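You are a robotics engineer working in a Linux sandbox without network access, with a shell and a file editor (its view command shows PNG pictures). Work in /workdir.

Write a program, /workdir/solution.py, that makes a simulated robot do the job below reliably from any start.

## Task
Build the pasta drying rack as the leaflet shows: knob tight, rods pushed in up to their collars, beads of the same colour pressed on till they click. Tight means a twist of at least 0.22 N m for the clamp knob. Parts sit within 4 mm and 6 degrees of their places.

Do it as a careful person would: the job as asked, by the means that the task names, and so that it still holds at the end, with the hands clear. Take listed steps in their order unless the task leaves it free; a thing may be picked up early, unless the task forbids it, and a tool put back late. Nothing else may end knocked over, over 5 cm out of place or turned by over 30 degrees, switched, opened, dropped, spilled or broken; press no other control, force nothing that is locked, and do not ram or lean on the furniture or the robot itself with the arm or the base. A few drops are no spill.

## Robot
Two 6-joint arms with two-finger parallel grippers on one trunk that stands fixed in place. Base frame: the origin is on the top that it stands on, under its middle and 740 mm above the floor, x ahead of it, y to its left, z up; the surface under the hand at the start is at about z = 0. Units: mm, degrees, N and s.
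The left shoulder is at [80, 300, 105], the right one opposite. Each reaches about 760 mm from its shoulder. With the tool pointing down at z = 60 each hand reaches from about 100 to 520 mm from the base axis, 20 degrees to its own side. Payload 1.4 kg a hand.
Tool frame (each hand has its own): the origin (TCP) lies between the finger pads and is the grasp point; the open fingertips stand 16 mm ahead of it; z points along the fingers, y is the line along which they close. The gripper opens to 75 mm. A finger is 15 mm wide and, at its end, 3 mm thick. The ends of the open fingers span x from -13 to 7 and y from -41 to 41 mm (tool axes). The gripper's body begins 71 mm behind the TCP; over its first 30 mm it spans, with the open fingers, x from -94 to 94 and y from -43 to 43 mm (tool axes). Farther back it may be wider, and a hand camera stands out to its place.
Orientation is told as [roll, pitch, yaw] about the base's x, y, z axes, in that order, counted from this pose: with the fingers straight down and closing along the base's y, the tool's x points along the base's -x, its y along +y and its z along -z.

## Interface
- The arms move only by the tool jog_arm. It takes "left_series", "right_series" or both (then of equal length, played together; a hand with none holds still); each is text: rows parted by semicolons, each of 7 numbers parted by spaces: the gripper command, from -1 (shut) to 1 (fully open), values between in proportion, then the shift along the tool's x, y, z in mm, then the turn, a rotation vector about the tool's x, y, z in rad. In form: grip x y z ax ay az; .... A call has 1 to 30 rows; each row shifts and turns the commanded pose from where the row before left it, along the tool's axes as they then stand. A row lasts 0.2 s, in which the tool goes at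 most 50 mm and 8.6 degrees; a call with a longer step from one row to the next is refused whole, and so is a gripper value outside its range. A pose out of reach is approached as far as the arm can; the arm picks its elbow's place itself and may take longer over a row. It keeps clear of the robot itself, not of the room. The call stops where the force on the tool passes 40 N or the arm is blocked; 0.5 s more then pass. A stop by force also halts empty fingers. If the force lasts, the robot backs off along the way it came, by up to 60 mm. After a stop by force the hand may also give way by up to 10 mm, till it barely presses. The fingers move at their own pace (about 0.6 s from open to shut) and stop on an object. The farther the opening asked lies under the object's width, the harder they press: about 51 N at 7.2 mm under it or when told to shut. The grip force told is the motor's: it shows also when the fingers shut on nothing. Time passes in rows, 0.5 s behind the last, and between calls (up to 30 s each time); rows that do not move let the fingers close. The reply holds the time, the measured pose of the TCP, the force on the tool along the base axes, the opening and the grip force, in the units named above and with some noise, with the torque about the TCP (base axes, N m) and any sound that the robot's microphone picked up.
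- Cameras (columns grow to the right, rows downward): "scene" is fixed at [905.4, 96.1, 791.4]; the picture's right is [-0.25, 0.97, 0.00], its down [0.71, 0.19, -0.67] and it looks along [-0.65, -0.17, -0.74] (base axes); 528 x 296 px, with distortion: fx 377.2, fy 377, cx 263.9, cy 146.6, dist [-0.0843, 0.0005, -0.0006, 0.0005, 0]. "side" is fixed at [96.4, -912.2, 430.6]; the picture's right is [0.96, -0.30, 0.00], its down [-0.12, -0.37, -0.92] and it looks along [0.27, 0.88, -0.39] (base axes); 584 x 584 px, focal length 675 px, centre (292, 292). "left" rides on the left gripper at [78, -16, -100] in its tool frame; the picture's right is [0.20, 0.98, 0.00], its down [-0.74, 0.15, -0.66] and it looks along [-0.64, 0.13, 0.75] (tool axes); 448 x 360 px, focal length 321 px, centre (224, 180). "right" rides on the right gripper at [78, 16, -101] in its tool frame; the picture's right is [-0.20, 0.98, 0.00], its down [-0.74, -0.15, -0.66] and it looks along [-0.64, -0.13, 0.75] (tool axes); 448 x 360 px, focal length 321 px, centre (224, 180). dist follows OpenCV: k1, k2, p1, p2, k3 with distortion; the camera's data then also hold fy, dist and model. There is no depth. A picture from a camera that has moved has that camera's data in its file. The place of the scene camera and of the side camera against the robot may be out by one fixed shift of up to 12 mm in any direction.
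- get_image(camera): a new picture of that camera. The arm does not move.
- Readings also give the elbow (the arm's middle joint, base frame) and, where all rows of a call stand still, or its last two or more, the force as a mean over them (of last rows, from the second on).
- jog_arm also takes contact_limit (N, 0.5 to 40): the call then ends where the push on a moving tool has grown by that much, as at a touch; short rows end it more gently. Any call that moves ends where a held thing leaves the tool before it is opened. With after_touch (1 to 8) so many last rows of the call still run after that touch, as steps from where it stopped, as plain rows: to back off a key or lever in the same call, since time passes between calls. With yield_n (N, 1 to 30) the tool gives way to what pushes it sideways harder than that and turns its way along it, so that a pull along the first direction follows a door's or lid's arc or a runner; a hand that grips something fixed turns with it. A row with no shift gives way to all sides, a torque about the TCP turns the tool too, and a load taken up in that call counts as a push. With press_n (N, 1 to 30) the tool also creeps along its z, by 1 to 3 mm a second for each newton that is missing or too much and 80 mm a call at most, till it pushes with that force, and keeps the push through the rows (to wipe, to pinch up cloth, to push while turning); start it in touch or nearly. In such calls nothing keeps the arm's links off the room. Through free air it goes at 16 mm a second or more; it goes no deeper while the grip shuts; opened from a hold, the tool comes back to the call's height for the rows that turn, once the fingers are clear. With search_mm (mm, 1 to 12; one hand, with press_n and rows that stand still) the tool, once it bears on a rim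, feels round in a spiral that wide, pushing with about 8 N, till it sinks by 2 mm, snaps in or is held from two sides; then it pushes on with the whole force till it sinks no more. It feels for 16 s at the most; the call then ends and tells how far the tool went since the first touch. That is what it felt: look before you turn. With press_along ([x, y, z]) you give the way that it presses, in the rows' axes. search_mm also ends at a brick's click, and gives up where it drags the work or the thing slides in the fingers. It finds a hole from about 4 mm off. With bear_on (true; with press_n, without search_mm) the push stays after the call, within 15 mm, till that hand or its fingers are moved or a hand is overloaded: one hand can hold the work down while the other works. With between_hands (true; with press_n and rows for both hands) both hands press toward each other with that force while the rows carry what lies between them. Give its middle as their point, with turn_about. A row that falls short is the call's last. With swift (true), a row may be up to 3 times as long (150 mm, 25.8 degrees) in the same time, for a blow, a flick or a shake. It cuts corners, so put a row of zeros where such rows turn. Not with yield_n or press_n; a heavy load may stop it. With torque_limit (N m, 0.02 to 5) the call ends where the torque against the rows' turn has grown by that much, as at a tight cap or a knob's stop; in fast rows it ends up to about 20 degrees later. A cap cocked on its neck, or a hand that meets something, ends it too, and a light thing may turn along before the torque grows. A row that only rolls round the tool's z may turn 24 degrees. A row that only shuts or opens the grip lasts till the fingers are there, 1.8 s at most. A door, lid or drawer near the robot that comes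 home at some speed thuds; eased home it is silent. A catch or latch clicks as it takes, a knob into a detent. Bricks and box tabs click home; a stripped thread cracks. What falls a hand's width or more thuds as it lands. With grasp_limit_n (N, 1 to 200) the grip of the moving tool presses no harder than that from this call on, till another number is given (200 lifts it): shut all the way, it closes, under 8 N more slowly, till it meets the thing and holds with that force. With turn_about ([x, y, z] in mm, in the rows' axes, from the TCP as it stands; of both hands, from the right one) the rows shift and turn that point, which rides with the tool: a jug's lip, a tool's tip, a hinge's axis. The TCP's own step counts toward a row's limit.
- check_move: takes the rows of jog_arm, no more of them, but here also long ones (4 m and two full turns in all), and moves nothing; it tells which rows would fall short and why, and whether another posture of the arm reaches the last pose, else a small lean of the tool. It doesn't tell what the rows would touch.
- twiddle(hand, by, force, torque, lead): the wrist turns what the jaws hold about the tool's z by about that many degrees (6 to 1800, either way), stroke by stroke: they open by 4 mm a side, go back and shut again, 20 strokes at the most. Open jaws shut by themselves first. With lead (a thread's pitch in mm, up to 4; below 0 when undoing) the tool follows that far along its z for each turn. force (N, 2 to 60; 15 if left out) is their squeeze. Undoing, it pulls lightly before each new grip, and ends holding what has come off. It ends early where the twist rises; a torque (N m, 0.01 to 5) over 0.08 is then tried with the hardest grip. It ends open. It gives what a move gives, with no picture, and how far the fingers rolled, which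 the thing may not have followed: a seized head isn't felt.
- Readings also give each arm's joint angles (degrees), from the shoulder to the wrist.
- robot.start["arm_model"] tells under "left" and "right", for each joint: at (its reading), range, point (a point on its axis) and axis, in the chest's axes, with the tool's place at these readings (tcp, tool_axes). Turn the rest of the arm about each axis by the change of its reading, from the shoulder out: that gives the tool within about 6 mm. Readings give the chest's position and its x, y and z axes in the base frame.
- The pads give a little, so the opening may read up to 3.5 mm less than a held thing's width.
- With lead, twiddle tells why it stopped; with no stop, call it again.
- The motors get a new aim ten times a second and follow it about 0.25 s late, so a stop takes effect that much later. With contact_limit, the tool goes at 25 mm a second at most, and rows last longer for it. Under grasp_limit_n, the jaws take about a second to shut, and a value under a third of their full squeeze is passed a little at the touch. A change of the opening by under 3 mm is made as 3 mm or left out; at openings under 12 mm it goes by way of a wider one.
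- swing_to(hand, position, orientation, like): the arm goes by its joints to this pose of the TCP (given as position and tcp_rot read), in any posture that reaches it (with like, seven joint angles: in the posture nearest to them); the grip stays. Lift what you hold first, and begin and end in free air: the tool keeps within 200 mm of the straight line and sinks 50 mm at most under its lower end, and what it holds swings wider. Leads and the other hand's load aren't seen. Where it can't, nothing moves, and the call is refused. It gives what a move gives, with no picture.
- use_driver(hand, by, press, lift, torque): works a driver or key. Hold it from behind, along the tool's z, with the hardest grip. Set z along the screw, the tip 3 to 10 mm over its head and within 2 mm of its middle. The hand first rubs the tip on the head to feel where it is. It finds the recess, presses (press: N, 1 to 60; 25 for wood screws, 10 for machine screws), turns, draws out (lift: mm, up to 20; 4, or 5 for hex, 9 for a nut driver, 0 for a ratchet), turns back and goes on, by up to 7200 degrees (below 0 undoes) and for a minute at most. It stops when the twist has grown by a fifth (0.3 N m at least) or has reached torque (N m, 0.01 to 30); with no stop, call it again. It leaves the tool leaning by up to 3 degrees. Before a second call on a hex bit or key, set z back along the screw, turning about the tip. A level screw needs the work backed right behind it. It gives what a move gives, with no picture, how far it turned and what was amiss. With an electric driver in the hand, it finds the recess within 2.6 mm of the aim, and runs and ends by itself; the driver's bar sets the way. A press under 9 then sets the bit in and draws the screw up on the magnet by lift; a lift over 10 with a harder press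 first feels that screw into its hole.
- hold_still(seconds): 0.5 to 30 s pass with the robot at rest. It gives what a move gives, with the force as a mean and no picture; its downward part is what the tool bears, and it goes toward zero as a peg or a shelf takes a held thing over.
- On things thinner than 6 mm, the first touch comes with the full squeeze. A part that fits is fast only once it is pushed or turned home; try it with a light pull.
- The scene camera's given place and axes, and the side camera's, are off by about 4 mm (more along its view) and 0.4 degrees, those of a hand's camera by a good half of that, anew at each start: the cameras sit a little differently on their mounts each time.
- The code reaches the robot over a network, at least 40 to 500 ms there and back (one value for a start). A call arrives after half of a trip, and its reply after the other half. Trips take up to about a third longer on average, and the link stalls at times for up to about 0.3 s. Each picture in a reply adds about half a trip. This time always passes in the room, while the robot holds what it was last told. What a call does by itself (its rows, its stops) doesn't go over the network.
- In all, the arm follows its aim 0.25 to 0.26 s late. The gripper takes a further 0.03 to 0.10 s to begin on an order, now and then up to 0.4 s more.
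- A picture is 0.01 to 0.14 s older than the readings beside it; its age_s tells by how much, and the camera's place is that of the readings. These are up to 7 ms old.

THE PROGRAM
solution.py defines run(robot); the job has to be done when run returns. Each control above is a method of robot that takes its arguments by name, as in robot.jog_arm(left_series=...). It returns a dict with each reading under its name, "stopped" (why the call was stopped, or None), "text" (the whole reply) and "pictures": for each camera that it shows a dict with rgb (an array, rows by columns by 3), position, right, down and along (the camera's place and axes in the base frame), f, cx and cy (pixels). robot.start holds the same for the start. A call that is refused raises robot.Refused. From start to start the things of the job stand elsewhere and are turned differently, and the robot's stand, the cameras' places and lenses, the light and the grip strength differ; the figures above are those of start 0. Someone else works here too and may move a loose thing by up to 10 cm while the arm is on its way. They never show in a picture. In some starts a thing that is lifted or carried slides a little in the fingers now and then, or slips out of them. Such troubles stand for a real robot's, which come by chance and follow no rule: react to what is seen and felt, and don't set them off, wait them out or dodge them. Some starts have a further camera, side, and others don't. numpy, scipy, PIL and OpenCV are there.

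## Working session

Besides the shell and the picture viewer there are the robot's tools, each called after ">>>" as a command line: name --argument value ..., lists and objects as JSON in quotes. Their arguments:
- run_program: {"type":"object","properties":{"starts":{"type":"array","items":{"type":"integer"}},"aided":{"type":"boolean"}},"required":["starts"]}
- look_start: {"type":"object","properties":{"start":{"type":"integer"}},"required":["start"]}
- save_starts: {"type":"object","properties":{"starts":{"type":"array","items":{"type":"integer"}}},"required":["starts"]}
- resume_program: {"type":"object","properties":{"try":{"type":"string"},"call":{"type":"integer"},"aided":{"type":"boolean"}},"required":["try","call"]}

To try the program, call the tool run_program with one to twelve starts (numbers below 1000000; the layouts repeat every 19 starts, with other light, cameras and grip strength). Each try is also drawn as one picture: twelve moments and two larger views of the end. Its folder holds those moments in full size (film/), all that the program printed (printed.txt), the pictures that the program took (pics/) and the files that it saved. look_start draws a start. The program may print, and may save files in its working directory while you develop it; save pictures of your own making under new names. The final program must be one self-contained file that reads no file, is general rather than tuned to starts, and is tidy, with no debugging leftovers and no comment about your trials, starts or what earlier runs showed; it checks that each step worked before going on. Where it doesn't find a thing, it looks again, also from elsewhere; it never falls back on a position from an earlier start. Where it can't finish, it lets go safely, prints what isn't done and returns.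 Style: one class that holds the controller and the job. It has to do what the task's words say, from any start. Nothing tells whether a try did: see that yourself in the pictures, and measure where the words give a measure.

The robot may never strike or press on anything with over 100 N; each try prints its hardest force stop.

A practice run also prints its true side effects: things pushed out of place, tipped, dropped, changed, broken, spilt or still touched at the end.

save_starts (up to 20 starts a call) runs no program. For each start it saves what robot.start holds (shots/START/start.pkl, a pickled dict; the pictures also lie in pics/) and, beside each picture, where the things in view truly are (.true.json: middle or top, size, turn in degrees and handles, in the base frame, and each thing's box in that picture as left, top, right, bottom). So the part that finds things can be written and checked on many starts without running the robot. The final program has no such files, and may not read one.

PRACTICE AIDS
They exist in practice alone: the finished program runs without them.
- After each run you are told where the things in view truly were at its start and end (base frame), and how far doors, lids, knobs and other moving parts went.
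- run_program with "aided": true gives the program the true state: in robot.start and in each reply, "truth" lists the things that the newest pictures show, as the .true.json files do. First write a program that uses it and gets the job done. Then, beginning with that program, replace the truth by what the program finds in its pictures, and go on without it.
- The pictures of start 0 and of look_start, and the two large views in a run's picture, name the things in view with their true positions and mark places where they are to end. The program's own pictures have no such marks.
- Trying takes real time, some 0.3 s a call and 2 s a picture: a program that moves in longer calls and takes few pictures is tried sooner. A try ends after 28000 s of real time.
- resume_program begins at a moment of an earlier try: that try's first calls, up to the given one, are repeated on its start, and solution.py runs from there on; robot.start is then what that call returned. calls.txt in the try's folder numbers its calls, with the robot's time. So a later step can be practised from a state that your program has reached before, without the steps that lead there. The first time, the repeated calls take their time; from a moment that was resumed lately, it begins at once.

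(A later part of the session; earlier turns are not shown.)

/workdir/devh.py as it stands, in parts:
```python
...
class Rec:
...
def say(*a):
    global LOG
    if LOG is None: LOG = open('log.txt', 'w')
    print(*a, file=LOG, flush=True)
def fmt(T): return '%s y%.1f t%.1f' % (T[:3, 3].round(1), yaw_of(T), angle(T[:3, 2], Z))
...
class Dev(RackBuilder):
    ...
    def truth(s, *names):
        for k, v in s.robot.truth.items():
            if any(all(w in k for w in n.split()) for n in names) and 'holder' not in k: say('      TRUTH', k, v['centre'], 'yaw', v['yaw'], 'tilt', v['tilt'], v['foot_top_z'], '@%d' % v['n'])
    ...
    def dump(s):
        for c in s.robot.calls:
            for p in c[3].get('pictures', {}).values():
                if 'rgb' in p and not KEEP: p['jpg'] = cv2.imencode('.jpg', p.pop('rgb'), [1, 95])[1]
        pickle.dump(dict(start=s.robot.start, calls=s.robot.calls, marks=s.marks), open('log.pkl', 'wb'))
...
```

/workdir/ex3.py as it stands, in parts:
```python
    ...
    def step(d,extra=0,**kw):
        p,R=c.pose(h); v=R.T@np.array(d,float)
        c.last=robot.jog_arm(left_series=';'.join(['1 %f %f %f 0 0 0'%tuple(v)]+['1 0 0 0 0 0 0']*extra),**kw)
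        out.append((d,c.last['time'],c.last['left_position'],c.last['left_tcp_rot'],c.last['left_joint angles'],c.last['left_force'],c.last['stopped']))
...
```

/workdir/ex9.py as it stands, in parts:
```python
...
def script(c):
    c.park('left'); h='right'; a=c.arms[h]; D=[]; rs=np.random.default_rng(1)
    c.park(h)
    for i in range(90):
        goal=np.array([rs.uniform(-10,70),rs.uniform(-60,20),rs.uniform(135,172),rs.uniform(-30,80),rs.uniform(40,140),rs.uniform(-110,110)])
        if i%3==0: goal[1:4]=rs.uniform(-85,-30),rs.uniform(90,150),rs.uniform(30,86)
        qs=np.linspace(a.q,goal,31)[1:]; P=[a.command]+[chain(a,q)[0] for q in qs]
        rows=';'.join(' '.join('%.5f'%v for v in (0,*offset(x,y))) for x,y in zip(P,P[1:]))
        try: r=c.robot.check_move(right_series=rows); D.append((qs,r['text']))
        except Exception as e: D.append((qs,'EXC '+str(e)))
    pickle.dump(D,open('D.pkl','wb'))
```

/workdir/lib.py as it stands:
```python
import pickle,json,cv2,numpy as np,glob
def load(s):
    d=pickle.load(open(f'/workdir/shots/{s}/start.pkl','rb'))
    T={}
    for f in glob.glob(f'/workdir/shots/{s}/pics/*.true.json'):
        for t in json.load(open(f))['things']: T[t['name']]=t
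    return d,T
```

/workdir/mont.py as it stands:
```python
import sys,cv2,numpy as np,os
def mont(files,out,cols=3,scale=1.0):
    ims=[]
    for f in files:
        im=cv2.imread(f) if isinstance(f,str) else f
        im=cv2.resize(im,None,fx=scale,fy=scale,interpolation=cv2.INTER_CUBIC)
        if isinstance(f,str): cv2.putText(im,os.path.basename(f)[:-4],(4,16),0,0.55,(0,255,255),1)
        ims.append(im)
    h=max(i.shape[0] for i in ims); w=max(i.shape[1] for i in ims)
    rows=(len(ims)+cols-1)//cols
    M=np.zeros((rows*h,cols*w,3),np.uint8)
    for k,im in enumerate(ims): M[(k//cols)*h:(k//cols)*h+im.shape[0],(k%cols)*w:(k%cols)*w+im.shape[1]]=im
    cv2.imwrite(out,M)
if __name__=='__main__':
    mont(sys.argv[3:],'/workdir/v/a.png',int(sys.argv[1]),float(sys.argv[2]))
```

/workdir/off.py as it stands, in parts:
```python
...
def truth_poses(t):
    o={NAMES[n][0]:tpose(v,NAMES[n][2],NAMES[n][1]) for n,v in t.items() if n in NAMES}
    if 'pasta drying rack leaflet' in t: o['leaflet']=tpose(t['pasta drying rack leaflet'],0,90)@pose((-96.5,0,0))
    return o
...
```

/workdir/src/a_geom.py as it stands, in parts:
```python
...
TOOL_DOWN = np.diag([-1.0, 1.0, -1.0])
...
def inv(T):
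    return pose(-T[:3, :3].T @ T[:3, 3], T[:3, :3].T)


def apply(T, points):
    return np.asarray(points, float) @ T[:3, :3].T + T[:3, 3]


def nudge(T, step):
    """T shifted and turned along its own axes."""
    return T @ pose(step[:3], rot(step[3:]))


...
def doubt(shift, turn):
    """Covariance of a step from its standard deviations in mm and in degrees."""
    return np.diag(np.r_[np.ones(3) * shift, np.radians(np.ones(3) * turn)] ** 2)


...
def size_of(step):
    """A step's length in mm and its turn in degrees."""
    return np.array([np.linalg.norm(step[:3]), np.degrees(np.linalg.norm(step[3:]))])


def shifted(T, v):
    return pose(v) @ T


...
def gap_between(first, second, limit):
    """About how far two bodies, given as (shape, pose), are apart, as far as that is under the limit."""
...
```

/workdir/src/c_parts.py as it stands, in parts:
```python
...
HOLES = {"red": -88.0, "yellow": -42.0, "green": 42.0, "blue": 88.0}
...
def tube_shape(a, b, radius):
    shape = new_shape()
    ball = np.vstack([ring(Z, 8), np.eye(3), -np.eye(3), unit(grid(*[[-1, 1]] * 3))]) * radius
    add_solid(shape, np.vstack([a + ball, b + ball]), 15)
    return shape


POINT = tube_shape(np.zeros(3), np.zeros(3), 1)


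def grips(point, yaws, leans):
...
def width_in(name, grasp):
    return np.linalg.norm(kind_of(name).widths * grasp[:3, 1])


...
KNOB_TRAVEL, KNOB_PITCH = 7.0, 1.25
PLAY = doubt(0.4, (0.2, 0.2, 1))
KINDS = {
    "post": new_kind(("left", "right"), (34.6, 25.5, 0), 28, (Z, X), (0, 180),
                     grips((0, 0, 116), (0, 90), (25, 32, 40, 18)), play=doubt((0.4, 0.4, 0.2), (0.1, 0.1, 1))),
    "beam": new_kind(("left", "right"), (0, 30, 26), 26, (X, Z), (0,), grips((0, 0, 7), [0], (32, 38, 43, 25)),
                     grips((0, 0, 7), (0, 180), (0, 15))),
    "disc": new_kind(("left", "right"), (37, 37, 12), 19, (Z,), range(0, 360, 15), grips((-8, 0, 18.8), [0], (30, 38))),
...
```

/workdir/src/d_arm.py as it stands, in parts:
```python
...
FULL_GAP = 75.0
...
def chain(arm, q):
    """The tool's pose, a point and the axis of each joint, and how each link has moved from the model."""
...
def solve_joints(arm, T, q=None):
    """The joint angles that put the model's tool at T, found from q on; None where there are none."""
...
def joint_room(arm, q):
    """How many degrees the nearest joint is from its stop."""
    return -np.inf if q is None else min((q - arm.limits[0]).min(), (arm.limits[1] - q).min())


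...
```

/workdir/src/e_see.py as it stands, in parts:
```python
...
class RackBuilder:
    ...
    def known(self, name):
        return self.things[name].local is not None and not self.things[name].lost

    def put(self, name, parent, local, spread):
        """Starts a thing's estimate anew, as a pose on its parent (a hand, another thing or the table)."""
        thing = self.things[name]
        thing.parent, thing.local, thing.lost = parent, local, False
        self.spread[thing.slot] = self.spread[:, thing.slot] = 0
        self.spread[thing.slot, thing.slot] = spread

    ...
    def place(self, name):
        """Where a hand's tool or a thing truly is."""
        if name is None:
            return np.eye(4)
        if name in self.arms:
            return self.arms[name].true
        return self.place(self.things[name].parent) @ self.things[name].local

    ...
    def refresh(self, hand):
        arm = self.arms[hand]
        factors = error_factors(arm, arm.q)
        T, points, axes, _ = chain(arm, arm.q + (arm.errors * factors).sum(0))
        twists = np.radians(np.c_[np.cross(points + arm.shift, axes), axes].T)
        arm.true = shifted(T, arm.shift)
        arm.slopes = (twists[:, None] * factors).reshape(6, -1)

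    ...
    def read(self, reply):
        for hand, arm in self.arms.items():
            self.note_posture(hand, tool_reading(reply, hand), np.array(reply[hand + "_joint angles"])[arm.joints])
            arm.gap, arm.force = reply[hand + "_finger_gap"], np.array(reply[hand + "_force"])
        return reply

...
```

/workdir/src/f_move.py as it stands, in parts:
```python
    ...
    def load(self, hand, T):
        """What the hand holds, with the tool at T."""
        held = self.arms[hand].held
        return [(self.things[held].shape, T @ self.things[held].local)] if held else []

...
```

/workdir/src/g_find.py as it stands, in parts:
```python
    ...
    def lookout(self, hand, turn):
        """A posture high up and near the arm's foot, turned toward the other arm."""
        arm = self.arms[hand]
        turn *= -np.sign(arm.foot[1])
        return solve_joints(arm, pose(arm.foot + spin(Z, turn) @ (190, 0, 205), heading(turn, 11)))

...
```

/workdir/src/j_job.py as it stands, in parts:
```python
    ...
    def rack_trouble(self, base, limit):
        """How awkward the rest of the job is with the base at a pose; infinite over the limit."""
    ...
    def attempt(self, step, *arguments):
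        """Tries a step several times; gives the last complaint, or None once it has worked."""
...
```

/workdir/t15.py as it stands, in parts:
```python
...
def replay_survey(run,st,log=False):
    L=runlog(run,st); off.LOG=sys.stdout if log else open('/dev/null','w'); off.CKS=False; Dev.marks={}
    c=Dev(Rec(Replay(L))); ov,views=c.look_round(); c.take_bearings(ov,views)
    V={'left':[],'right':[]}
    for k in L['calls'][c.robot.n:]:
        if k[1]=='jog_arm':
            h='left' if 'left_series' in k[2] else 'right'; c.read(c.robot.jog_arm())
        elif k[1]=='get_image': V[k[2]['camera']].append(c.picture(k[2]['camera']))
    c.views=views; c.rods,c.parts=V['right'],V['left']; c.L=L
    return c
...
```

```bash
cd /workdir && cat src/j_job.py src/z_run.py; cat devh.py mock.py t26.py lg.sh mk.sh
```

```text
    # ------------------------------------------------------------ the job

    def side_view(self, hand):
        """The compass direction from which the other hand watches this one's work on the post."""
        return 70 if hand == "left" else -70

    def fit_post(self):
        hand, local = self.bring("post")
        self.watch(hand, "post", local, [(0, 0, 30), (0, 0, 55)], 230, self.side_view(hand), 15)
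        self.enter(hand, "post", local)
        self.seat(hand, "post", local, 4)

    def rack_trouble(self, base, limit):
        """How awkward the rest of the job is with the base at a pose; infinite over the limit."""
        obstacles = [(self.things[name].shape, self.place(name)) for name in ("leaflet", "mast") if self.known(name)]
        post = base @ SEATS["post"].local
        beam, total = post @ SEATS["beam"].local, 0
        parents = {"red rod": beam, "red bead": beam @ SEATS["red rod"].local, "blue rod": beam,
                   "blue bead": beam @ SEATS["blue rod"].local, "beam": post}
        for name, parent in parents.items():
            kind, least = kind_of(name), limit - total
            for (rank, grasp), hand in product(enumerate(kind.grasps), kind.hands):
                least = min(least, 0.7 * rank + self.best_seat(hand, name, grasp, least - 0.7 * rank, parent, obstacles)[0])
            total += least
            if total >= limit - 1e-6:
                return np.inf
        return total

    def slide_way(self, goal):
        """Poses of the base, from where it is to a goal, along which it touches nothing; or None."""
        start, shape = self.place("base"), self.things["base"].shape
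        others = self.solids(["base", *self.fitted])

        def room(T):
            return min(gap_between((shape, shifted(T, -2 * Z)), body, 10) for body in others)

        least = min(room(start), 6) - 0.5
        for corner in (blend(start, goal, 0.5), pose(goal[:3, 3], start[:3, :3]), pose(start[:3, 3], goal[:3, :3])):
            way = paced([start, corner, goal], 15)
            if room(goal) > 7 and all(room(T) > least for T in way):
                return way
        return None

    def best_base_way(self):
        """The way to a place where both hands can work on the rack; empty if the base is well enough where it is."""
        start = self.place("base")
        best = (self.rack_trouble(start, GOOD_RACK), [])
        if np.isfinite(best[0]):
            return []
        goals = [flat(x, y, 0, yaw) for x, y, yaw in grid(range(230, 400, 20), range(-90, 31, 20), range(-10, 26, 7))]
        best = (3 * GOOD_RACK, [])
        for effort, i in sorted((size_of(offset(start, goal)) @ (0.03, 0.05), i) for i, goal in enumerate(goals)):
            if effort + EASIEST_RACK > best[0]:
                break
            way = self.slide_way(goals[i])
            if way:
                best = min(best, (effort + self.rack_trouble(goals[i], best[0] - effort), way), key=lambda choice: choice[0])
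        return best[1]

    def drag_base(self, way):
        """Takes the post and slides the base along as much of a way as one grasp allows."""
        kind, post, best = kind_of("post"), self.things["post"].local, (0, 0, None, None)
        for hand, same, (rank, grasp) in product(HANDS, kind.sames, enumerate(kind.grasps)):
            obstacles, cost, count = self.obstacles(hand, ["post", "base", OTHER[hand]]), 0, 0
            if self.trouble(hand, [self.place("post") @ same @ grasp @ pose(-APPROACH * Z)], obstacles, 60) < 8:
                for T in way:
                    cost = max(cost, strain(self.arms[hand], T @ post @ same @ grasp)
                               + self.trouble(hand, [T @ post @ same @ grasp], obstacles, 60))
                    if cost > 8:
                        break
                    count += 1
            best = max(best, (count, -cost - rank, hand, same @ grasp), key=lambda choice: choice[:2])
        count, _, hand, grasp = best
        need(count, "no hand can move the base")
        self.park(OTHER[hand])
        self.grip(hand, "post", grasp)
        held = inv(self.place("base")) @ self.place(hand)
        for first in range(0, count, 4):
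            part = way[first:min(first + 4, count)]
            step = part[-1][:3, 3] - (self.place(hand) @ inv(held))[:3, 3]
            force = DRAG_FORCE * unit(step * (1, 1, 0)) * min(np.linalg.norm(step) / 20, 1) * (first + 4 < count)
            self.drive({hand: self.commands(hand, [T @ held for T in part], 8, force, point=inv(held)[:3, 3])})
        T = self.place(hand) @ inv(held)
        self.put("base", None, flat(*T[:2, 3], 0, yaw_of(T)), doubt((4, 4, 0.3), (0.1, 0.1, 3)))
        self.release(hand)
        self.see_or_lose(hand, "post")

    def place_base(self):
        """Slides the base, where that is needed, till its length points away from the robot and there is room round it."""
        for _ in range(4):
            self.locate("base")
            if abs(wrap(yaw_of(self.place("base")) - 10)) > 90:
                self.put("base", None, self.place("base") @ flat(0, 0, 0, 180), doubt((2, 2, 0.3), (0.1, 0.1, 1)))
            way = self.best_base_way()
            if not way or (size_of(offset(way[0], way[-1])) < (15, 6)).all():
                return
            self.drag_base(way)

    def fit_on_post(self, name, points):
        hand, local = self.bring(name)
        self.watch(hand, name, local, points, 230, self.side_view(hand), 35)
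        self.enter(hand, name, local)
        return hand, local

    def fit_beam(self):
        self.place_base()
        hand, local = self.fit_on_post("beam", [(0, 0, 150), (0, 0, 175)])
        self.seat(hand, "beam", local, 5)

    def fit_disc(self):
        hand, local = self.fit_on_post("disc", [(0, 0, 165), (0, 0, 190)])
        self.seat(hand, "disc", local, 4)

    def fit_knob(self):
        """Sets the knob on the stud; screwing it down is a step of its own."""
        hand, local = self.fit_on_post("knob", [(0, 0, 175), (0, 0, 195)])
        self.move(hand, self.tool_at("knob", local, KNOB_TRAVEL), 5, -4 * Z)
        self.fitted.add("knob")
        self.let_go(hand, "post", shifted(SEATS["knob"].local, KNOB_TRAVEL * Z), doubt((0.3, 0.3, 1), 0.2))

    def knob_tool(self, yaw):
        return flat(*self.place("knob")[:3, 3], yaw) @ kind_of("knob").grasps[0]

    def knob_stroke(self):
        """The hand with the widest stroke on the knob, and the stroke's compass directions, clockwise."""
        strokes = []
        for hand, arm in self.arms.items():
            obstacles = self.obstacles(hand, [OTHER[hand], "post", "disc", "knob"])
            yaws = bearing(arm, self.place("knob")[:3, 3]) + np.arange(55, -56, -10)
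            free = [self.trouble(hand, [self.knob_tool(yaw)], obstacles, 50) < 3 for yaw in yaws]
            strokes += [(hand, [yaw for yaw, _ in run]) for good, run in groupby(zip(yaws, free), lambda entry: entry[1]) if good]
        need(strokes, "no hand can turn the knob")
        return max(strokes, key=lambda stroke: len(stroke[1]))

    def twist_on_knob(self, hand, reply):
        lever = (self.place(hand) - self.place("knob"))[:3, 3] / 1000
        return reply[hand + "_moment"][2] + np.cross(lever, self.arms[hand].force)[2]

    def tighten_knob(self):
        """Turns the knob down stroke by stroke, and from the first resistance on in small steps till it is tight."""
        hand, yaws = self.knob_stroke()
        arm, knob, snug = self.arms[hand], self.things["knob"], False
        self.set_gap(hand, 48)
        need(self.travel(hand, self.knob_tool(yaws[0]) @ pose(-45 * Z)), "there is no way to the knob")
        for stroke in range(45):
            if stroke % 4 == 0 or snug:
                self.loosen("knob", doubt((0, 0, 0.7), 0))
                self.look(OTHER[hand], "post", "beam", "knob")
                self.see_or_lose(hand, "knob")
            self.move(hand, self.knob_tool(yaws[0]), 10)
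            self.settle(hand, self.knob_tool(yaws[0]), within=1.5, tries=1)
            self.set_gap(hand, 0)
            tight = False
            if snug:
                for yaw in np.arange(yaws[0] - 4, yaws[-1], -4):
                    reply = self.move(hand, self.knob_tool(yaw), 20, -5 * Z)
                    tight = self.twist_on_knob(hand, reply) > TIGHT and self.twist_on_knob(hand, self.pause(hand, 3)) > TIGHT
                    if tight:
                        break
            else:
                commands = self.commands(hand, [self.knob_tool(yaw) for yaw in yaws[1:]], 40, -3 * Z * (stroke < 5))
                snug = not self.drive({hand: commands}, torque_limit=0.3)["done"]
            now = heading_of(self.place(hand))
            sunk = wrap(yaws[0] - now) / 360 * KNOB_PITCH
            knob.local = shifted(knob.local, -min(sunk, max(self.short_of_seat("knob"), 0)) * Z)
            if snug:
                self.move(hand, self.place(hand))
            self.set_gap(hand, 48)
            if tight:
                self.move(hand, self.place(hand) @ pose(-45 * Z), 10)
                self.loosen("beam", RACK_PLAY)
                for eye in HANDS:
                    self.look(eye, "base", "post", "beam", "knob")
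                need(self.short_of_seat("knob") < 3, "the knob is stuck above the disc")
                return
            back = [self.knob_tool(yaw) for yaw in yaws[::-1] if wrap(yaw - now) > 0]
            self.drive({hand: self.commands(hand, back or [self.knob_tool(yaws[0])], 45)})
        need(False, "the knob does not get tight")

    def fit_rod(self, colour):
        name, x = colour + " rod", HOLES[colour]
        hand, local = self.bring(name)
        self.watch(hand, name, local, [(x, -55, 0), (x, -90, 0)], 290, -40, 32)
        self.enter(hand, name, local)
        self.seat(hand, name, local, 1)

    def hold_rod(self, name):
        """The right hand takes hold of a rod in the beam."""
        choices = [(*self.best_reach("right", name, self.place(name), grasp), 0.7 * rank)
                   for rank, grasp in enumerate(kind_of(name).grasps)]
        _, grasp, _ = min(choices, key=lambda choice: choice[0] + choice[2])
        need(grasp is not None, f"the {name} is out of reach")
        self.loosen("beam", RACK_PLAY)
        self.grip("right", name, grasp)
        local = inv(self.place("beam")) @ self.place(name)
        local = pose(SEATS[name].local[:3, 3], align(local[:3, 1], Y) @ local[:3, :3])
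        self.expect(name, "beam", local, doubt((0.5, 20, 0.5), (1, 50, 1)))
        return local

    def press_bead(self, name, rod):
        """Presses the bead and its rod together, one in each hand, till it clicks."""
        way, tools = self.place(rod)[:3, 1], {hand: self.place(hand) for hand in HANDS}
        points = {"left": self.things[name].local[:3, 3], "right": np.zeros(3)}
        clicked = False
        for force in (3, 7, 11, 14, 17, 20, 23, 26):
            reply = self.drive({hand: self.commands(hand, [tools[hand]], 5, sign * force * way, point=points[hand])
                                for hand, sign in (("left", -1), ("right", 1))})
            clicked = bool(reply.get("heard"))
            if clicked or not reply["done"] or max(size_of(offset(tools[hand], self.place(hand)))[0] for hand in HANDS) > 18:
                break
        self.drive({hand: self.commands(hand, [tools[hand]], 8) for hand in HANDS})
        need(clicked, f"the {name} did not click")

    def fit_bead(self, colour):
        name, rod = colour + " bead", colour + " rod"
        hand, local = self.bring(name)
        held = self.hold_rod(rod)
        self.enter(hand, name, local)
        self.press_bead(name, rod)
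        self.fitted.add(name)
        self.release(hand)
        self.seat("right", rod, held, 1)

    def attempt(self, step, *arguments):
        """Tries a step several times; gives the last complaint, or None once it has worked."""
        complaint = None
        for _ in range(6):
            try:
                if complaint:
                    self.recover()
                return step(*arguments)
            except (RuntimeError, self.robot.Refused) as error:
                complaint = str(error)
                print("Trouble:", complaint)
        return complaint

    def steps(self):
        return [("survey", self.survey), ("post", self.fit_post), ("beam", self.fit_beam), ("disc", self.fit_disc),
                ("knob", self.fit_knob), ("knob tight", self.tighten_knob),
                *((colour + " rod", self.fit_rod, colour) for colour in COLOURS),
                *((colour + " bead", self.fit_bead, colour) for colour in COLOURS)]

    def build(self):
        for label, *step in self.steps():
            if self.attempt(*step):
                print("Not done:", label)
                break
        for hand in HANDS:
            self.attempt(self.park, hand)


def run(robot):
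    RackBuilder(robot).build()


# ======================= DEV HARNESS =======================
import pickle, time, traceback, os
np.set_printoptions(linewidth=200, suppress=True, precision=2)
class Rec:
    def __init__(s, robot, n0=0):
        s.r = robot; s.start = robot.start; s.Refused = robot.Refused; s.calls = []; s.n = n0; s.truth = {}; s.t = 0; s.see(robot.start)
    def see(s, r):
        tr = r.get('truth') or []
        if isinstance(tr, dict): tr = tr['things']
        for t in tr: s.truth[t['name']] = dict(t, n=s.n)
        s.t = r.get('time', s.t)
    def __getattr__(s, k):
        f = getattr(s.r, k)
        def call(**kw):
            r = f(**kw); s.n += 1; s.see(r); s.calls.append((s.n, k, kw, dict(r))); return r
        return call
LOG = None
def say(*a):
    global LOG
    if LOG is None: LOG = open('log.txt', 'w')
    print(*a, file=LOG, flush=True)
def fmt(T): return '%s y%.1f t%.1f' % (T[:3, 3].round(1), yaw_of(T), angle(T[:3, 2], Z))
_fit = fit_edges; FITS = []
def fit_edges(*a, **k):
    f = _fit(*a, **k); FITS.append(f); return f
class Dev(RackBuilder):
    marks = {}
    def picture(s, hand):
        v = super().picture(hand); v.n = s.robot.n; say('#%d t%.0f PIC %s' % (v.n, s.robot.t, hand)); return v
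    def track(s, view, name, *a, **k):
        FITS.clear(); T0 = inv(view.T) @ s.place(name); W0 = s.place(name); r = super().track(view, name, *a, **k)
        F = [f for f in FITS if f]
        if F:
            f = max(F, key=lambda f: f.match * f.count ** .3); o = offset(W0, f.T)
            s.marks.setdefault(getattr(view, 'n', 0), []).append((name, r, f.edges.pixels.astype(np.float32), f.support.astype(np.float32)))
            if name not in ('tray', 'holder') or not r or np.abs(o[:3]).max() > 2:
                say('    %-12s %s m%.2f n%d d%s %s -> %s' % (name, r, f.match, f.count, o[:3].round(1), np.degrees(o[3:]).round(1), fmt(s.place(name))))
        return r
    def judge(s, views, name, T):
        r = super().judge(views, name, T); s.worths.append((round(float(r[0]), 2), T[:3, 3].round().astype(int).tolist(), round(yaw_of(T)))); return r
    def find(s, view, name, *a, **k):
        t = time.time(); s.worths = []; r = super().find(view, name, *a, **k); say('   find', name, r, '%.1fs' % (time.time() - t), sorted(s.worths)[::-1][:4]); return r
    def drive(s, ways, **o):
        p0 = {h: s.arms[h].true[:3, 3] for h in ways}; r = super().drive(ways, **o)
        known = ('time', 'left', 'right', 'chest')
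        extra = [l[:110] for l in r['text'].split('\n') if not l.startswith(known) or 'reach' in l or ' hand' in l]
        for h, poses in ways.items():
            a = s.arms[h]
            say('#%d t%.0f %s %dr %s d%s at%s dq%s F%s M%s g%.1f %s' % (s.robot.n, s.robot.t, h[0], len(poses), {k: np.round(v, 2).tolist() for k, v in o.items()} or '', (a.true[:3, 3] - p0[h]).round(1), a.true[:3, 3].round(1),
                (s.aimed(h) - a.q).round(1), a.force, r[h + '_moment'], a.gap, ' | '.join(extra)))
        return r
    def truth(s, *names):
        for k, v in s.robot.truth.items():
            if any(all(w in k for w in n.split()) for n in names) and 'holder' not in k: say('      TRUTH', k, v['centre'], 'yaw', v['yaw'], 'tilt', v['tilt'], v['foot_top_z'], '@%d' % v['n'])
    def mark(s, tag):
        if not CKS: return
        d = {k: v for k, v in s.__dict__.items() if k != 'robot'}
        pickle.dump((s.robot.n, d), open('ck_%s.pkl' % tag.replace(' ', '_'), 'wb')); say('=== CHECKPOINT', tag, s.robot.n)
    def dump(s):
        for c in s.robot.calls:
            for p in c[3].get('pictures', {}).values():
                if 'rgb' in p and not KEEP: p['jpg'] = cv2.imencode('.jpg', p.pop('rgb'), [1, 95])[1]
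        pickle.dump(dict(start=s.robot.start, calls=s.robot.calls, marks=s.marks), open('log.pkl', 'wb'))
def upgrade(c):
    for a in c.arms.values():
        for k in ('slack', 'sag', 'push'): a.__dict__.setdefault(k, np.zeros(6))
    for n, t in c.things.items():
        w = n.split(); f = globals().get(w[-1] + '_shape')
        if f: t.shape = f(*w[:-1])
        elif w[-1] == 'fingers': t.shape = finger_outline()
def run(robot):
    if RESUME:
        n, d = pickle.load(open(RESUME, 'rb')); c = Dev.__new__(Dev); c.__dict__.update(d); c.robot = Rec(robot, n)
        if 'left_position' in robot.start: c.read(robot.start)
        c.marks = {}; upgrade(c)
    else: c = Dev(Rec(robot))
    try: script(c)
    except BaseException: say(traceback.format_exc()); print(traceback.format_exc()[-700:])
    c.dump(); print('calls', c.robot.n, 'pics', sum(k[1] == 'get_image' for k in c.robot.calls), 'cpu %.0f' % time.process_time())
KEEP = True; RESUME = None; CKS = True
def script(c): c.build()
# kinematic stand-in for the robot, to test the planning offline
from off import *
class Fake:
    Refused=RuntimeError
    def __init__(s,c): s.c=c; s.n=0; s.t=0; s.truth={}; s.calls=[]
    def reply(s):
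        r=dict(stopped=None,text='',time=s.t,pictures={})
        for h,a in s.c.arms.items():
            q=np.zeros(7); q[a.joints]=a.q; T=a.reading
            r.update({h+'_position':T[:3,3],h+'_tcp_rot':Rotation.from_matrix(T[:3,:3]@TOOL_DOWN).as_euler('xyz',degrees=True),h+'_joint angles':q,h+'_finger_gap':a.gap,h+'_force':np.zeros(3),h+'_moment':[0,0,0],h+'_finger_force':0})
        return r
    def jog_arm(s,**k):
        s.n+=1; r=s.reply()
        for h,a in s.c.arms.items():
            if h+'_series' not in k: continue
            T=a.command; q=a.q
            for row in k[h+'_series'].split(';'):
                v=np.array(row.split(),float); T=nudge(T,v[1:]); q2=solve_joints(a,T,q); s.t+=.2
                if q2 is None or joint_room(a,q2)<0: r['text']='out of reach'; T=chain(a,q)[0]; break
                q=q2
            Q=np.zeros(7); Q[a.joints]=q; gap=(v[0]+1)/2*FULL_GAP
            for n,t in s.c.things.items():
                kind=KINDS.get(n.split()[-1])
                if kind and t.local is not None and gap<kind.width and gap_between((t.shape,s.c.place(n)),(tube_shape(np.zeros(3),12*Z,3),s.c.place(h)),5)<3: gap=kind.width
            r.update({h+'_position':T[:3,3],h+'_tcp_rot':Rotation.from_matrix(T[:3,:3]@TOOL_DOWN).as_euler('xyz',degrees=True),h+'_joint angles':Q,h+'_finger_gap':gap})
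        s.t+=.5; return r
def mock(c):
    c.robot=Fake(c); c.marks={}; return c
from mock import *
exec(open(sys.argv[1]).read())
c=mock(ck(RESUME.split('/')[3][:3],RESUME.split('ck_')[1][:-4],RESUME.split('start')[1].split('/')[0])); CKS=False
c.look=lambda hand,*names: SimpleNamespace(seen={n:True for n in names})
script(c)
#!/bin/bash
# lg.sh run [start] [from-pattern]
d=$(ls -d runs/$(printf %03d $1)_start${2:-*} | head -1)
sed -n "/${3:-.}/,\$p" $d/log.txt | grep -v -E "^(left|right|chest|time)[_ :]" | sed 's/  */ /g; s/\[ /[/g; s/ \]/]/g' | cut -c1-${W:-260}
#!/bin/bash
# mk.sh            -> final program;  mk.sh dev [script.py] -> with logging harness
cd /workdir; cat src/[a-z]_*.py > solution.py
if [ "$1" = dev ]; then cat devh.py >> solution.py; [ -n "$2" ] && cat "$2" >> solution.py; fi
python3 -m py_compile solution.py && wc -l solution.py
```

```bash
cd /workdir && cat off.py sv.py cr.py; ls runs; ls runs/029_start5 | head -30; cat runs/029_start5/printed.txt | head -40
```

```text
# offline: load the whole source + harness, replay recorded calls
import sys,glob,pickle,os
for _f in sorted(glob.glob('/workdir/src/[a-y]_*.py')): globals().setdefault('_src',[]).append(open(_f).read())
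exec(compile(''.join(_src)+open('/workdir/devh.py').read(),'src','exec'))
from mont import mont
from lib import load
from dev import draw,rundir,tpose
from shapes_dev import NAMES
LOG=sys.stdout; CKS=False
def runlog(n,st=None):
    L=pickle.load(open(rundir(n,st)+'/log.pkl','rb'))
    for c in L['calls']:
        for p in c[3].get('pictures',{}).values():
            if 'jpg' in p: p['rgb']=cv2.imdecode(p['jpg'],1)
    return L
class Replay:
    Refused=RuntimeError
    def __init__(s,L): s.start=L['start']; s.it=iter(L['calls']); s.fake=not any(c[2].get('camera')=='scene' for c in L['calls'])
    def __getattr__(s,k):
        def call(**kw):
            if kw.get('camera')=='scene' and s.fake: return s.start
            c=next(s.it); assert c[1]==k,(c[0],c[1],k); return c[3]
        return call
def truth_poses(t):
    o={NAMES[n][0]:tpose(v,NAMES[n][2],NAMES[n][1]) for n,v in t.items() if n in NAMES}
    if 'pasta drying rack leaflet' in t: o['leaflet']=tpose(t['pasta drying rack leaflet'],0,90)@pose((-96.5,0,0))
    return o
def overlay(L,n,marks=None,scale=1,crop=None,gamma=.7):
    c=[c for c in L['calls'] if c[0]==n][0]; cam=c[2]['camera']; v=SimpleNamespace(rgb=c[3]['pictures'][cam]['rgb']); it=[]
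    for name,ok,px,sup in (L['marks'] if marks is None else marks).get(n,[]):
        it+=[(px[sup>.25],(255,0,0) if ok else (255,255,0)),(px[sup<=.25],(0,0,255))]
    im=draw(v,it,scale,crop,gamma,cam in HANDS); cv2.putText(im,'%d %s'%(n,cam),(4,16),0,.55,(0,255,255),2); return im
def ck(n,tag,st=None):
    k,d=pickle.load(open(rundir(n,st)+'/ck_%s.pkl'%tag,'rb')); c=Dev.__new__(Dev); c.__dict__.update(d); upgrade(c); return c
def errors(c,T):
    o=[]
    for n,P in T.items():
        if not c.known(n): o.append(n+' MISSING'); continue
        per=1 if n in('disc','knob') else 180 if n in ('base','post') else 360
        o.append('%s %s %.0f'%(n,(c.place(n)-P)[:3,3].round().astype(int),wrap(yaw_of(c.place(n))-yaw_of(P),per)))
    return ' | '.join(o)
# sv.py run start cols scale n1 n2 ... | a:b
from off import *
L=runlog(sys.argv[1],sys.argv[2]); pics=[k[0] for k in L['calls'] if k[1]=='get_image']; ns=[]
for a in sys.argv[5:]:
    if ':' in a: lo,hi=map(int,a.split(':')); ns+=[n for n in pics if lo<=n<=hi]
    else: ns.append(int(a))
mont([overlay(L,n,{} if os.environ.get('RAW') else None,float(sys.argv[4])) for n in ns],'v/a.png',int(sys.argv[3]))
# cr.py run start cols scale n:x,y,w,h ...   (x,y in the picture as stored; 'n:name' centres on a tracked thing)
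from off import *
L=runlog(sys.argv[1],sys.argv[2]); ims=[]
for a in sys.argv[5:]:
    n,r=a.split(':'); n=int(n); r=r.split(',')
    if r[0][0].isalpha():
        px=[m[2] for m in L['marks'][n] if m[0]==r[0].replace('_',' ')][-1]; r=[*((px.min(0)+px.max(0))/2),*r[1:]]
    crop=[float(x) for x in r]
    for m in ([{},None] if os.environ.get('BOTH') else [{} if os.environ.get('RAW') else None]): ims.append(overlay(L,n,m,float(sys.argv[4]),crop,float(os.environ.get('G',.7))))
mont(ims,'v/a.png',int(sys.argv[3]))
002_start3
003_start0
004_start7
005_start11
005_start5
005_start7
006_start12
007_start0
007_start13
007_start16
007_start18
007_start3
007_start4
007_start9
008_start19
008_start22
008_start23
008_start28
009_start0
009_start23
009_start28
010_start5
011_start5
012_start5
013_start5
014_start5
015_start5
016_start5
017_start5
018_start5
019_start5
020_start5
021_start5
022_start5
023_start5
024_start5
025_start5
026_start5
027_start5
028_start5
029_start5
calls.txt
ck_bead_on.pkl
ck_bead_over.pkl
ck_pressed.pkl
film
film.png
log.pkl
log.txt
pics
printed.txt
solution.py
calls 341 pics 9 cpu 2
```

```bash
cd /workdir && python3 - <<'E'
import re
s=open('devh.py').read()
s=s.replace("""    def mark(s, tag):""","""    def attempt(s, step, *a):
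        tag = '_'.join([step.__name__, *map(str, a)])
        if tag in s.__dict__.setdefault('passed', []): return None
        s.mark(tag); say('=== STEP', tag, 't%.0f cpu%.0f' % (s.robot.t, time.process_time())); r = super().attempt(step, *a)
        say('=== END', tag, r); s.compare(); s.dump()
        if not r: s.passed.append(tag)
        if tag == STOP: raise SystemExit
        return r
    def recover(s):
        say('=== RECOVER', traceback.format_exc()[-300:]); s.compare(); return super().recover()
    def compare(s):
        o = []
        for k, v in s.robot.truth.items():
            if k in TRUE_NAMES and v['n'] > s.__dict__.get('compared', -1) and s.things[TRUE_NAMES[k]].local is not None:
                n = TRUE_NAMES[k]; e = apply(s.place(n), s.things[n].shape.centre)
                o.append('%s %s y%.0f t%.0f e%s@%d' % (n, np.round(v['centre']).astype(int), v['yaw'], v['tilt'], (e - v['centre']).round().astype(int), v['n']))
        s.compared = s.robot.n; say('      TRUTH', ' | '.join(o))
    def mark(s, tag):""")
s=s.replace("""KEEP = True; RESUME = None; CKS = True""","""KEEP = False; RESUME = None; CKS = True; STOP = None
TRUE_NAMES = {}
_need = need
def need(condition, complaint):
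    if not condition: say('!!! FAIL', complaint)
    _need(condition, complaint)""")
s=s.replace("""        for k in ('slack', 'sag', 'push'): a.__dict__.setdefault(k, np.zeros(6))
""","""        a.__dict__.setdefault('width', 0)
    c.__dict__.setdefault('fitted', set())
""")
open('devh.py','w').write(s)
E
cat shapes_dev.py | head -30; cat dev.py; python3 - <<'E'
import json,glob
t=json.load(open(glob.glob('/workdir/shots/5/pics/*scene.true.json')[0]))
for x in (t['things'] if isinstance(t,dict) else t): print(x)
E
```

```text
D0=dict(base_h=30,base_x=95,base_y=75,hole_x=13.3,hole_y=9.3,pad=3,tray_h=16,tray_x=120,tray_y=120,rh_h=8,rh_x=100,rh_y=140,
 rail0=-75,rail1=75,rail_w=4,rail_h=24,rail_x=95,
 ten_x=13,ten_y=9,ten_h=24,body_x=18,body_y=13,body_h=132,top_x=13,top_y=9,top_h=157,stud_r=4,stud_h=181,
 beam_x=108,beam_y=15,beam_z=13,bh_x=13.3,bh_y=9.3,s1=42,s2=92,bore=5.5,ring=11,tri_w=10,tri_b=-12,tri_t=12,
 disc_r=18,disc_h=12,disc_hole=4.6,knob_r=16.5,knob_h=30,knob_u=17,neck=10,
 rod_r=5.2,tip_r=4,tip_l=11,col_r=9,col_f=-15,col_b=-21,head_r=11,head_a=-98,head_b=-106,head_c=-112,head_e=6,
 bead_r=10,bead_a=-7,bead_b=5,bead_f=7.5,bead_e=6,bead_hole=4.5,
 f_x0=-4.5,f_x1=-42,f_n0=6.5,f_n1=9,f_t0=3,f_t1=7,f_z=16,f_xt=1)
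COL=('red','yellow','green','blue')
def build(name,D,gap=75):
    d=SimpleNamespace(**D); s=new_shape()
    if name=='base':
        add_box(s,'wood',(-d.base_x,-d.base_y,d.pad),(d.base_x,d.base_y,d.base_h),False); add_outline(s,'wood',rectangle(d.hole_x,d.hole_y,d.base_h),Z,False)
    elif name=='tray': add_box(s,'tray',(-d.tray_x,-d.tray_y,0),(d.tray_x,d.tray_y,d.tray_h),False)
    elif name=='holder':
        add_box(s,'tray',(-d.rh_x,-d.rh_y,0),(d.rh_x,d.rh_y,d.rh_h),False)
        for y in(d.rail0,d.rail1): add_box(s,'tray',(-d.rail_x,y-d.rail_w,d.rh_h),(d.rail_x,y+d.rail_w,d.rail_h),False)
    elif name=='post':
        add_box(s,'brown',(-d.ten_x,-d.ten_y,0),(d.ten_x,d.ten_y,d.ten_h)); add_box(s,'brown',(-d.body_x,-d.body_y,d.ten_h),(d.body_x,d.body_y,d.body_h))
        add_box(s,'brown',(-d.top_x,-d.top_y,d.body_h),(d.top_x,d.top_y,d.top_h),False)
        add_lathe(s,'any',Z,[(d.top_h,d.stud_r),(d.stud_h-1.3,d.stud_r),(d.stud_h,d.stud_r-1)],[2])
    elif name=='beam':
        add_box(s,'wood',(-d.beam_x,-d.beam_y,-d.beam_z),(d.beam_x,d.beam_y,d.beam_z)); add_outline(s,'wood',rectangle(d.bh_x,d.bh_y,d.beam_z),Z,False)
        for c,x in zip(COL,(-d.s2,-d.s1,d.s1,d.s2)):
            add_outline(s,c,[(x-d.tri_w,d.tri_b,d.beam_z),(x+d.tri_w,d.tri_b,d.beam_z),(x,d.tri_t,d.beam_z)],Z)
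            add_circle(s,c,np.array([x,-d.beam_y,0]),-Y,d.ring); add_circle(s,'any',np.array([x,-d.beam_y,0]),-Y,d.bore); add_circle(s,'wood',np.array([x,d.beam_y,0]),Y,d.bore,False)
    elif name=='disc':
        add_lathe(s,'brown',Z,[(0,d.disc_r),(d.disc_h,d.disc_r)],[0,1]); add_circle(s,'brown',Z*d.disc_h,Z,d.disc_hole,False)
    elif name=='knob':
        add_lathe(s,'dark',Z,[(0,d.neck),(d.knob_u,d.neck)],[0]); add_lathe(s,'dark',Z,[(d.knob_u,d.knob_r),(d.knob_h,d.knob_r)],[0,1])
import sys,pickle,glob,json
for _f in sorted(glob.glob('/workdir/src/[a-d]_*.py')): exec(compile(open(_f).read(),_f,'exec'))
from scipy.optimize import least_squares
from mont import mont
from lib import load
np.set_printoptions(linewidth=200,suppress=True,precision=2)
def rundir(n,st=None): return glob.glob(f'/workdir/runs/{int(n):03d}_start{"*" if st is None else st}')[0]
def runlog(n,st=None): return pickle.load(open(rundir(n,st)+'/log.pkl','rb'))
mkview=new_view
def tpose(t,z=None,dy=0):
    c=t['centre']; return flat(c[0],c[1],c[2] if z is None else z,t['yaw']+dy)
def draw(view,items,scale=2,crop=None,gamma=0.7,flip=True):
    im=(255*(view.rgb[:,:,::-1]/255.)**gamma).astype(np.uint8)
    im=cv2.resize(im,None,fx=scale,fy=scale,interpolation=cv2.INTER_CUBIC)
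    for it in items:
        if isinstance(it[0],np.ndarray): px,col=it
        else:
            sh,T,col=it
            P,M,_=visible_edges(sh,apply(inv(T),view.T[:3,3])); P=apply(T,P)
            P=P[~hidden(view.T[:3,3],P,[(sh,T,-0.3)])]; px=project(view,P)
        for u in px:
            if np.abs(u).max()<2000: cv2.circle(im,tuple(((u+.5)*scale*16-8).astype(int)),12,col,-1,cv2.LINE_AA,4)
    if crop is not None:
        x,y,w,h=[int(c*scale) for c in crop]; x=int(np.clip(x-w//2,0,im.shape[1]-w)); y=int(np.clip(y-h//2,0,im.shape[0]-h)); im=im[y:y+h,x:x+w]
    return np.ascontiguousarray(im[::-1,::-1] if flip else im)
{'name': 'pasta rack base', 'centre': [312.0, -37.0, 15.0], 'size': [150.0, 190.0, 30.0], 'yaw': -83.0, 'tilt': 0, 'foot_top_z': [0.0, 31.0], 'box': [226, 175, 294, 242]}
{'name': 'pasta rack post', 'centre': [413.0, 276.0, 95.0], 'size': [26.0, 36.0, 181.0], 'yaw': -90.0, 'tilt': 0, 'foot_top_z': [4.0, 185.0], 'box': [393, 195, 420, 258]}
{'name': 'pasta rack beam', 'centre': [332.0, 112.0, 29.0], 'size': [30.0, 216.0, 26.0], 'yaw': -90.0, 'tilt': 0, 'foot_top_z': [16.0, 42.0], 'box': [314, 178, 330, 253]}
{'name': 'clamp disc', 'centre': [358.0, 276.0, 22.0], 'size': [38.0, 36.0, 12.0], 'yaw': -90.0, 'tilt': 0, 'foot_top_z': [16.0, 28.0], 'box': [386, 222, 398, 238]}
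{'name': 'red drying rod', 'centre': [316.0, -284.0, 29.0], 'size': [22.0, 22.0, 240.0], 'yaw': 2.0, 'tilt': 90, 'foot_top_z': [16.0, 42.0], 'box': [153, 192, 207, 200]}
{'name': 'yellow drying rod', 'centre': [366.0, -283.0, 29.0], 'size': [22.0, 22.0, 240.0], 'yaw': 2.0, 'tilt': 90, 'foot_top_z': [16.0, 42.0], 'box': [105, 202, 203, 215]}
{'name': 'green drying rod', 'centre': [416.0, -281.0, 29.0], 'size': [22.0, 22.0, 240.0], 'yaw': 2.0, 'tilt': 90, 'foot_top_z': [16.0, 42.0], 'box': [96, 217, 199, 232]}
{'name': 'blue drying rod', 'centre': [266.0, -286.0, 29.0], 'size': [22.0, 22.0, 240.0], 'yaw': 2.0, 'tilt': 90, 'foot_top_z': [16.0, 42.0], 'box': [138, 177, 212, 186]}
{'name': 'clamp knob', 'centre': [349.0, 204.0, 31.0], 'size': [34.0, 34.0, 30.0], 'yaw': -55.0, 'tilt': 0, 'foot_top_z': [16.0, 46.0], 'box': [356, 212, 372, 230]}
{'name': 'red end bead', 'centre': [248.0, 202.0, 26.0], 'size': [20.0, 20.0, 22.0], 'yaw': 159.0, 'tilt': 90, 'foot_top_z': [16.0, 36.0], 'box': [354, 187, 364, 196]}
{'name': 'yellow end bead', 'centre': [303.0, 202.0, 26.0], 'size': [20.0, 20.0, 22.0], 'yaw': 159.0, 'tilt': 90, 'foot_top_z': [16.0, 36.0], 'box': [355, 203, 365, 212]}
{'name': 'green end bead', 'centre': [248.0, 277.0, 26.0], 'size': [20.0, 20.0, 22.0], 'yaw': 159.0, 'tilt': 90, 'foot_top_z': [16.0, 36.0], 'box': [384, 190, 394, 198]}
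{'name': 'blue end bead', 'centre': [303.0, 277.0, 26.0], 'size': [20.0, 20.0, 22.0], 'yaw': 159.0, 'tilt': 90, 'foot_top_z': [16.0, 36.0], 'box': [387, 206, 398, 216]}
{'name': 'rod holder', 'centre': [340.0, -284.0, 15.0], 'size': [280.0, 200.0, 30.0], 'yaw': -88.0, 'tilt': 0, 'foot_top_z': [0.0, 30.0], 'box': [87, 176, 222, 242]}
{'name': 'pasta rack parts holder', 'centre': [332.0, 192.0, 9.0], 'size': [240.0, 240.0, 18.0], 'yaw': -90.0, 'tilt': 0, 'foot_top_z': [0.0, 18.0], 'box': [303, 181, 419, 274]}
{'name': 'pasta drying rack leaflet', 'centre': [565.0, -40.0, 133.0], 'size': [420.0, 193.0, 265.0], 'yaw': -90.0, 'tilt': 0, 'foot_top_z': [0.0, 265.0], 'box': [86, 229, 384, 303]}
```

```bash
cd /workdir && grep -n "NAMES" -A6 shapes_dev.py | head -20; ls shots; cat lib.py
```

```text
46:NAMES={'pasta rack base':('base',90,0),'pasta rack parts holder':('tray',90,0),'rod holder':('holder',90,0),'pasta rack post':('post',90,4),'pasta rack beam':('beam',90,29),'clamp disc':('disc',0,16),'clamp knob':('knob',0,16)}
47:for c in COL: NAMES[c+' drying rod']=(c+' rod',0,29); NAMES[c+' end bead']=(c+' bead',-160,26)
48:def truth_poses(t): return {NAMES[n][0]:tpose(v,NAMES[n][2],NAMES[n][1]) for n,v in t.items() if n in NAMES}
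49-def hand_shape(gap):
50-    sh=new_shape()
51-    for s in(1,-1):
52-        for rows in (((16,-3,6,2.5),(-15,-27,8.5,7)),((-15,-27,8.5,7),(-47,-55,11,22)),((-47,-94,11,22),(-62,-94,11,22))):
53-            add_solid(sh,np.vstack([grid([x0,x1],[s*gap/2,s*(gap/2+t)],z) for z,x0,x1,t in rows]))
54-    add_solid(sh,grid([-90,8],[-45,45],[-85,-55]))
0
1
10
11
12
13
14
15
16
17
18
2
3
4
5
6
7
8
9
import pickle,json,cv2,numpy as np,glob
def load(s):
    d=pickle.load(open(f'/workdir/shots/{s}/start.pkl','rb'))
    T={}
    for f in glob.glob(f'/workdir/shots/{s}/pics/*.true.json'):
        for t in json.load(open(f))['things']: T[t['name']]=t
    return d,T
```

```bash
cd /workdir && python3 - <<'E'
s=open('devh.py').read()
s=s.replace("TRUE_NAMES = {}","""TRUE_NAMES = {'pasta rack base': 'base', 'pasta rack post': 'post', 'pasta rack beam': 'beam', 'clamp disc': 'disc', 'clamp knob': 'knob',
              **{c + ' drying rod': c + ' rod' for c in HOLES}, **{c + ' end bead': c + ' bead' for c in HOLES}}""")
open('devh.py','w').write(s)
E
cat > mock.py <<'E'
# kinematic stand-in for the robot, to test the planning offline
from off import *
class Fake:
    Refused=RuntimeError
    def __init__(s,c): s.c=c; s.n=0; s.t=0; s.truth={}; s.calls=[]; s.strokes=0
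    def reply(s):
        r=dict(stopped=None,text='',time=s.t,pictures={})
        for h,a in s.c.arms.items():
            q=np.zeros(7); q[a.joints]=a.q; T=a.reading
            r.update({h+'_position':T[:3,3],h+'_tcp_rot':Rotation.from_matrix(T[:3,:3]@TOOL_DOWN).as_euler('xyz',degrees=True),h+'_joint angles':q,h+'_finger_gap':a.gap,h+'_force':np.zeros(3),h+'_moment':[0,0,.6],h+'_finger_force':0})
        return r
    def jog_arm(s,**k):
        s.n+=1; r=s.reply()
        for h,a in s.c.arms.items():
            if h+'_series' not in k: continue
            T=a.command; q=a.q
            for row in k[h+'_series'].split(';'):
                v=np.array(row.split(),float); T=nudge(T,v[1:]); q2=solve_joints(a,T,q); s.t+=.2
                assert size_of(v[1:])[0]<=50 and size_of(v[1:])[1]<=8.6,size_of(v[1:])
                if q2 is None or joint_room(a,q2)<0: r['text']='out of reach'; T=chain(a,q)[0]; break
                q=q2
            Q=np.zeros(7); Q[a.joints]=q; gap=(v[0]+1)/2*FULL_GAP
            for n,t in s.c.things.items():
                kind=KINDS.get(n.split()[-1])
                if kind and t.local is not None and gap<5 and gap_between((t.shape,s.c.place(n)),(tube_shape(np.zeros(3),14*Z,3),s.c.place(h)),5)<3: gap=width_in(n,inv(s.c.place(n))@s.c.place(h))-1
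            if a.held and v[0]==-1: gap=a.width
            r.update({h+'_position':T[:3,3],h+'_tcp_rot':Rotation.from_matrix(T[:3,:3]@TOOL_DOWN).as_euler('xyz',degrees=True),h+'_joint angles':Q,h+'_finger_gap':gap})
        if 'torque_limit' in k:
            s.strokes+=1
            if s.strokes>22: r['stopped']='torque'
        if len(k)==2 and 'left_series' in k and 'right_series' in k: r['heard']='snap'
        s.t+=.5; return r
def mock(c):
    c.robot=Fake(c); c.marks={}; c.look=lambda hand,*names: {n:True for n in names}; c.dump=lambda:None; return c
def from_truth(st):
    d,T=load(st); c=Dev(Rec(SimpleNamespace(start=d,Refused=RuntimeError))); mock(c)
    for n,P in truth_poses(T).items():
        if n in('knob',) and T['clamp knob']['foot_top_z'][0]<5: P=shifted(P,-16*Z)
        c.put(n,None,P,doubt(1,.3))
    for h,a in c.arms.items():
        q=c.lookout(h,-10); a.q=q; a.command=a.reading=chain(a,q)[0]; c.refresh(h)
    c.passed=['survey']; return c
E
cat > t33.py <<'E'
from mock import *
for st in map(int,sys.argv[1:]):
    c=from_truth(st); t=time.time()
    print(st,fmt(c.place('base')),'missing',[n for n in c.things if not c.known(n)],'trouble %.1f'%c.rack_trouble(c.place('base'),100),'%.1fs'%(time.time()-t))
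E
python3 t33.py $(seq 0 18)
```

```text
Traceback (most recent call last):
  File "/workdir/t33.py", line 1, in <module>
    from mock import *
  File "/workdir/mock.py", line 2, in <module>
    from off import *
  File "/workdir/off.py", line 4, in <module>
    exec(compile(''.join(_src)+open('/workdir/devh.py').read(),'src','exec'))
    ~~~~^^^^^^^^^^^^^^^^^^^^^^^^^^^^^^^^^^^^^^^^^^^^^^^^^^^^^^^^^^^^^^^^^^^^^
  File "src", line 644, in <module>
NameError: name 'PLAY' is not defined
```

```bash
cd /workdir && python3 - <<'E'
s=open('src/c_parts.py').read()
s=s.replace("""PLAY = doubt(0.4, (0.2, 0.2, 1))
KINDS""","KINDS").replace("""POINT = tube_shape(np.zeros(3), np.zeros(3), 1)
""","""POINT = tube_shape(np.zeros(3), np.zeros(3), 1)
PLAY = doubt(0.4, (0.2, 0.2, 1))
""")
open('src/c_parts.py','w').write(s)
E
python3 t33.py $(seq 0 18)
```

```text
0 [394. -35.   0.] y91.0 t0.0 missing [] trouble inf 0.2s
1 [310. -75.   0.] y-15.0 t0.0 missing [] trouble 13.8 0.2s
2 [220. -96.   0.] y-1.0 t0.0 missing [] trouble inf 0.2s
3 [222.   3.   0.] y-1.0 t0.0 missing [] trouble inf 0.2s
4 [232. -33.   0.] y4.0 t0.0 missing [] trouble 13.9 0.1s
5 [312. -37.   0.] y7.0 t0.0 missing [] trouble 12.7 0.1s
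6 [387.  -1.   0.] y-3.0 t0.0 missing [] trouble 14.0 0.1s
7 [365.  19.   0.] y-6.0 t0.0 missing [] trouble 11.1 0.1s
8 [304. -96.   0.] y2.0 t0.0 missing [] trouble 15.2 0.1s
9 [246. -32.   0.] y-173.0 t0.0 missing [] trouble inf 0.3s
10 [278.  11.   0.] y9.0 t0.0 missing [] trouble 12.3 0.1s
11 [370. -91.   0.] y5.0 t0.0 missing [] trouble 14.4 0.2s
12 [348. -32.   0.] y4.0 t0.0 missing [] trouble 12.7 0.1s
13 [305. -79.   0.] y0.0 t0.0 missing [] trouble 14.5 0.1s
14 [ 371. -100.    0.] y-6.0 t0.0 missing [] trouble 15.7 0.2s
15 [273. -34.   0.] y-166.0 t0.0 missing [] trouble inf 0.3s
16 [222. -88.   0.] y4.0 t0.0 missing [] trouble inf 0.1s
17 [284.  12.   0.] y3.0 t0.0 missing [] trouble 8.3 0.1s
18 [284. -92.   0.] y166.0 t0.0 missing [] trouble inf 0.2s
```

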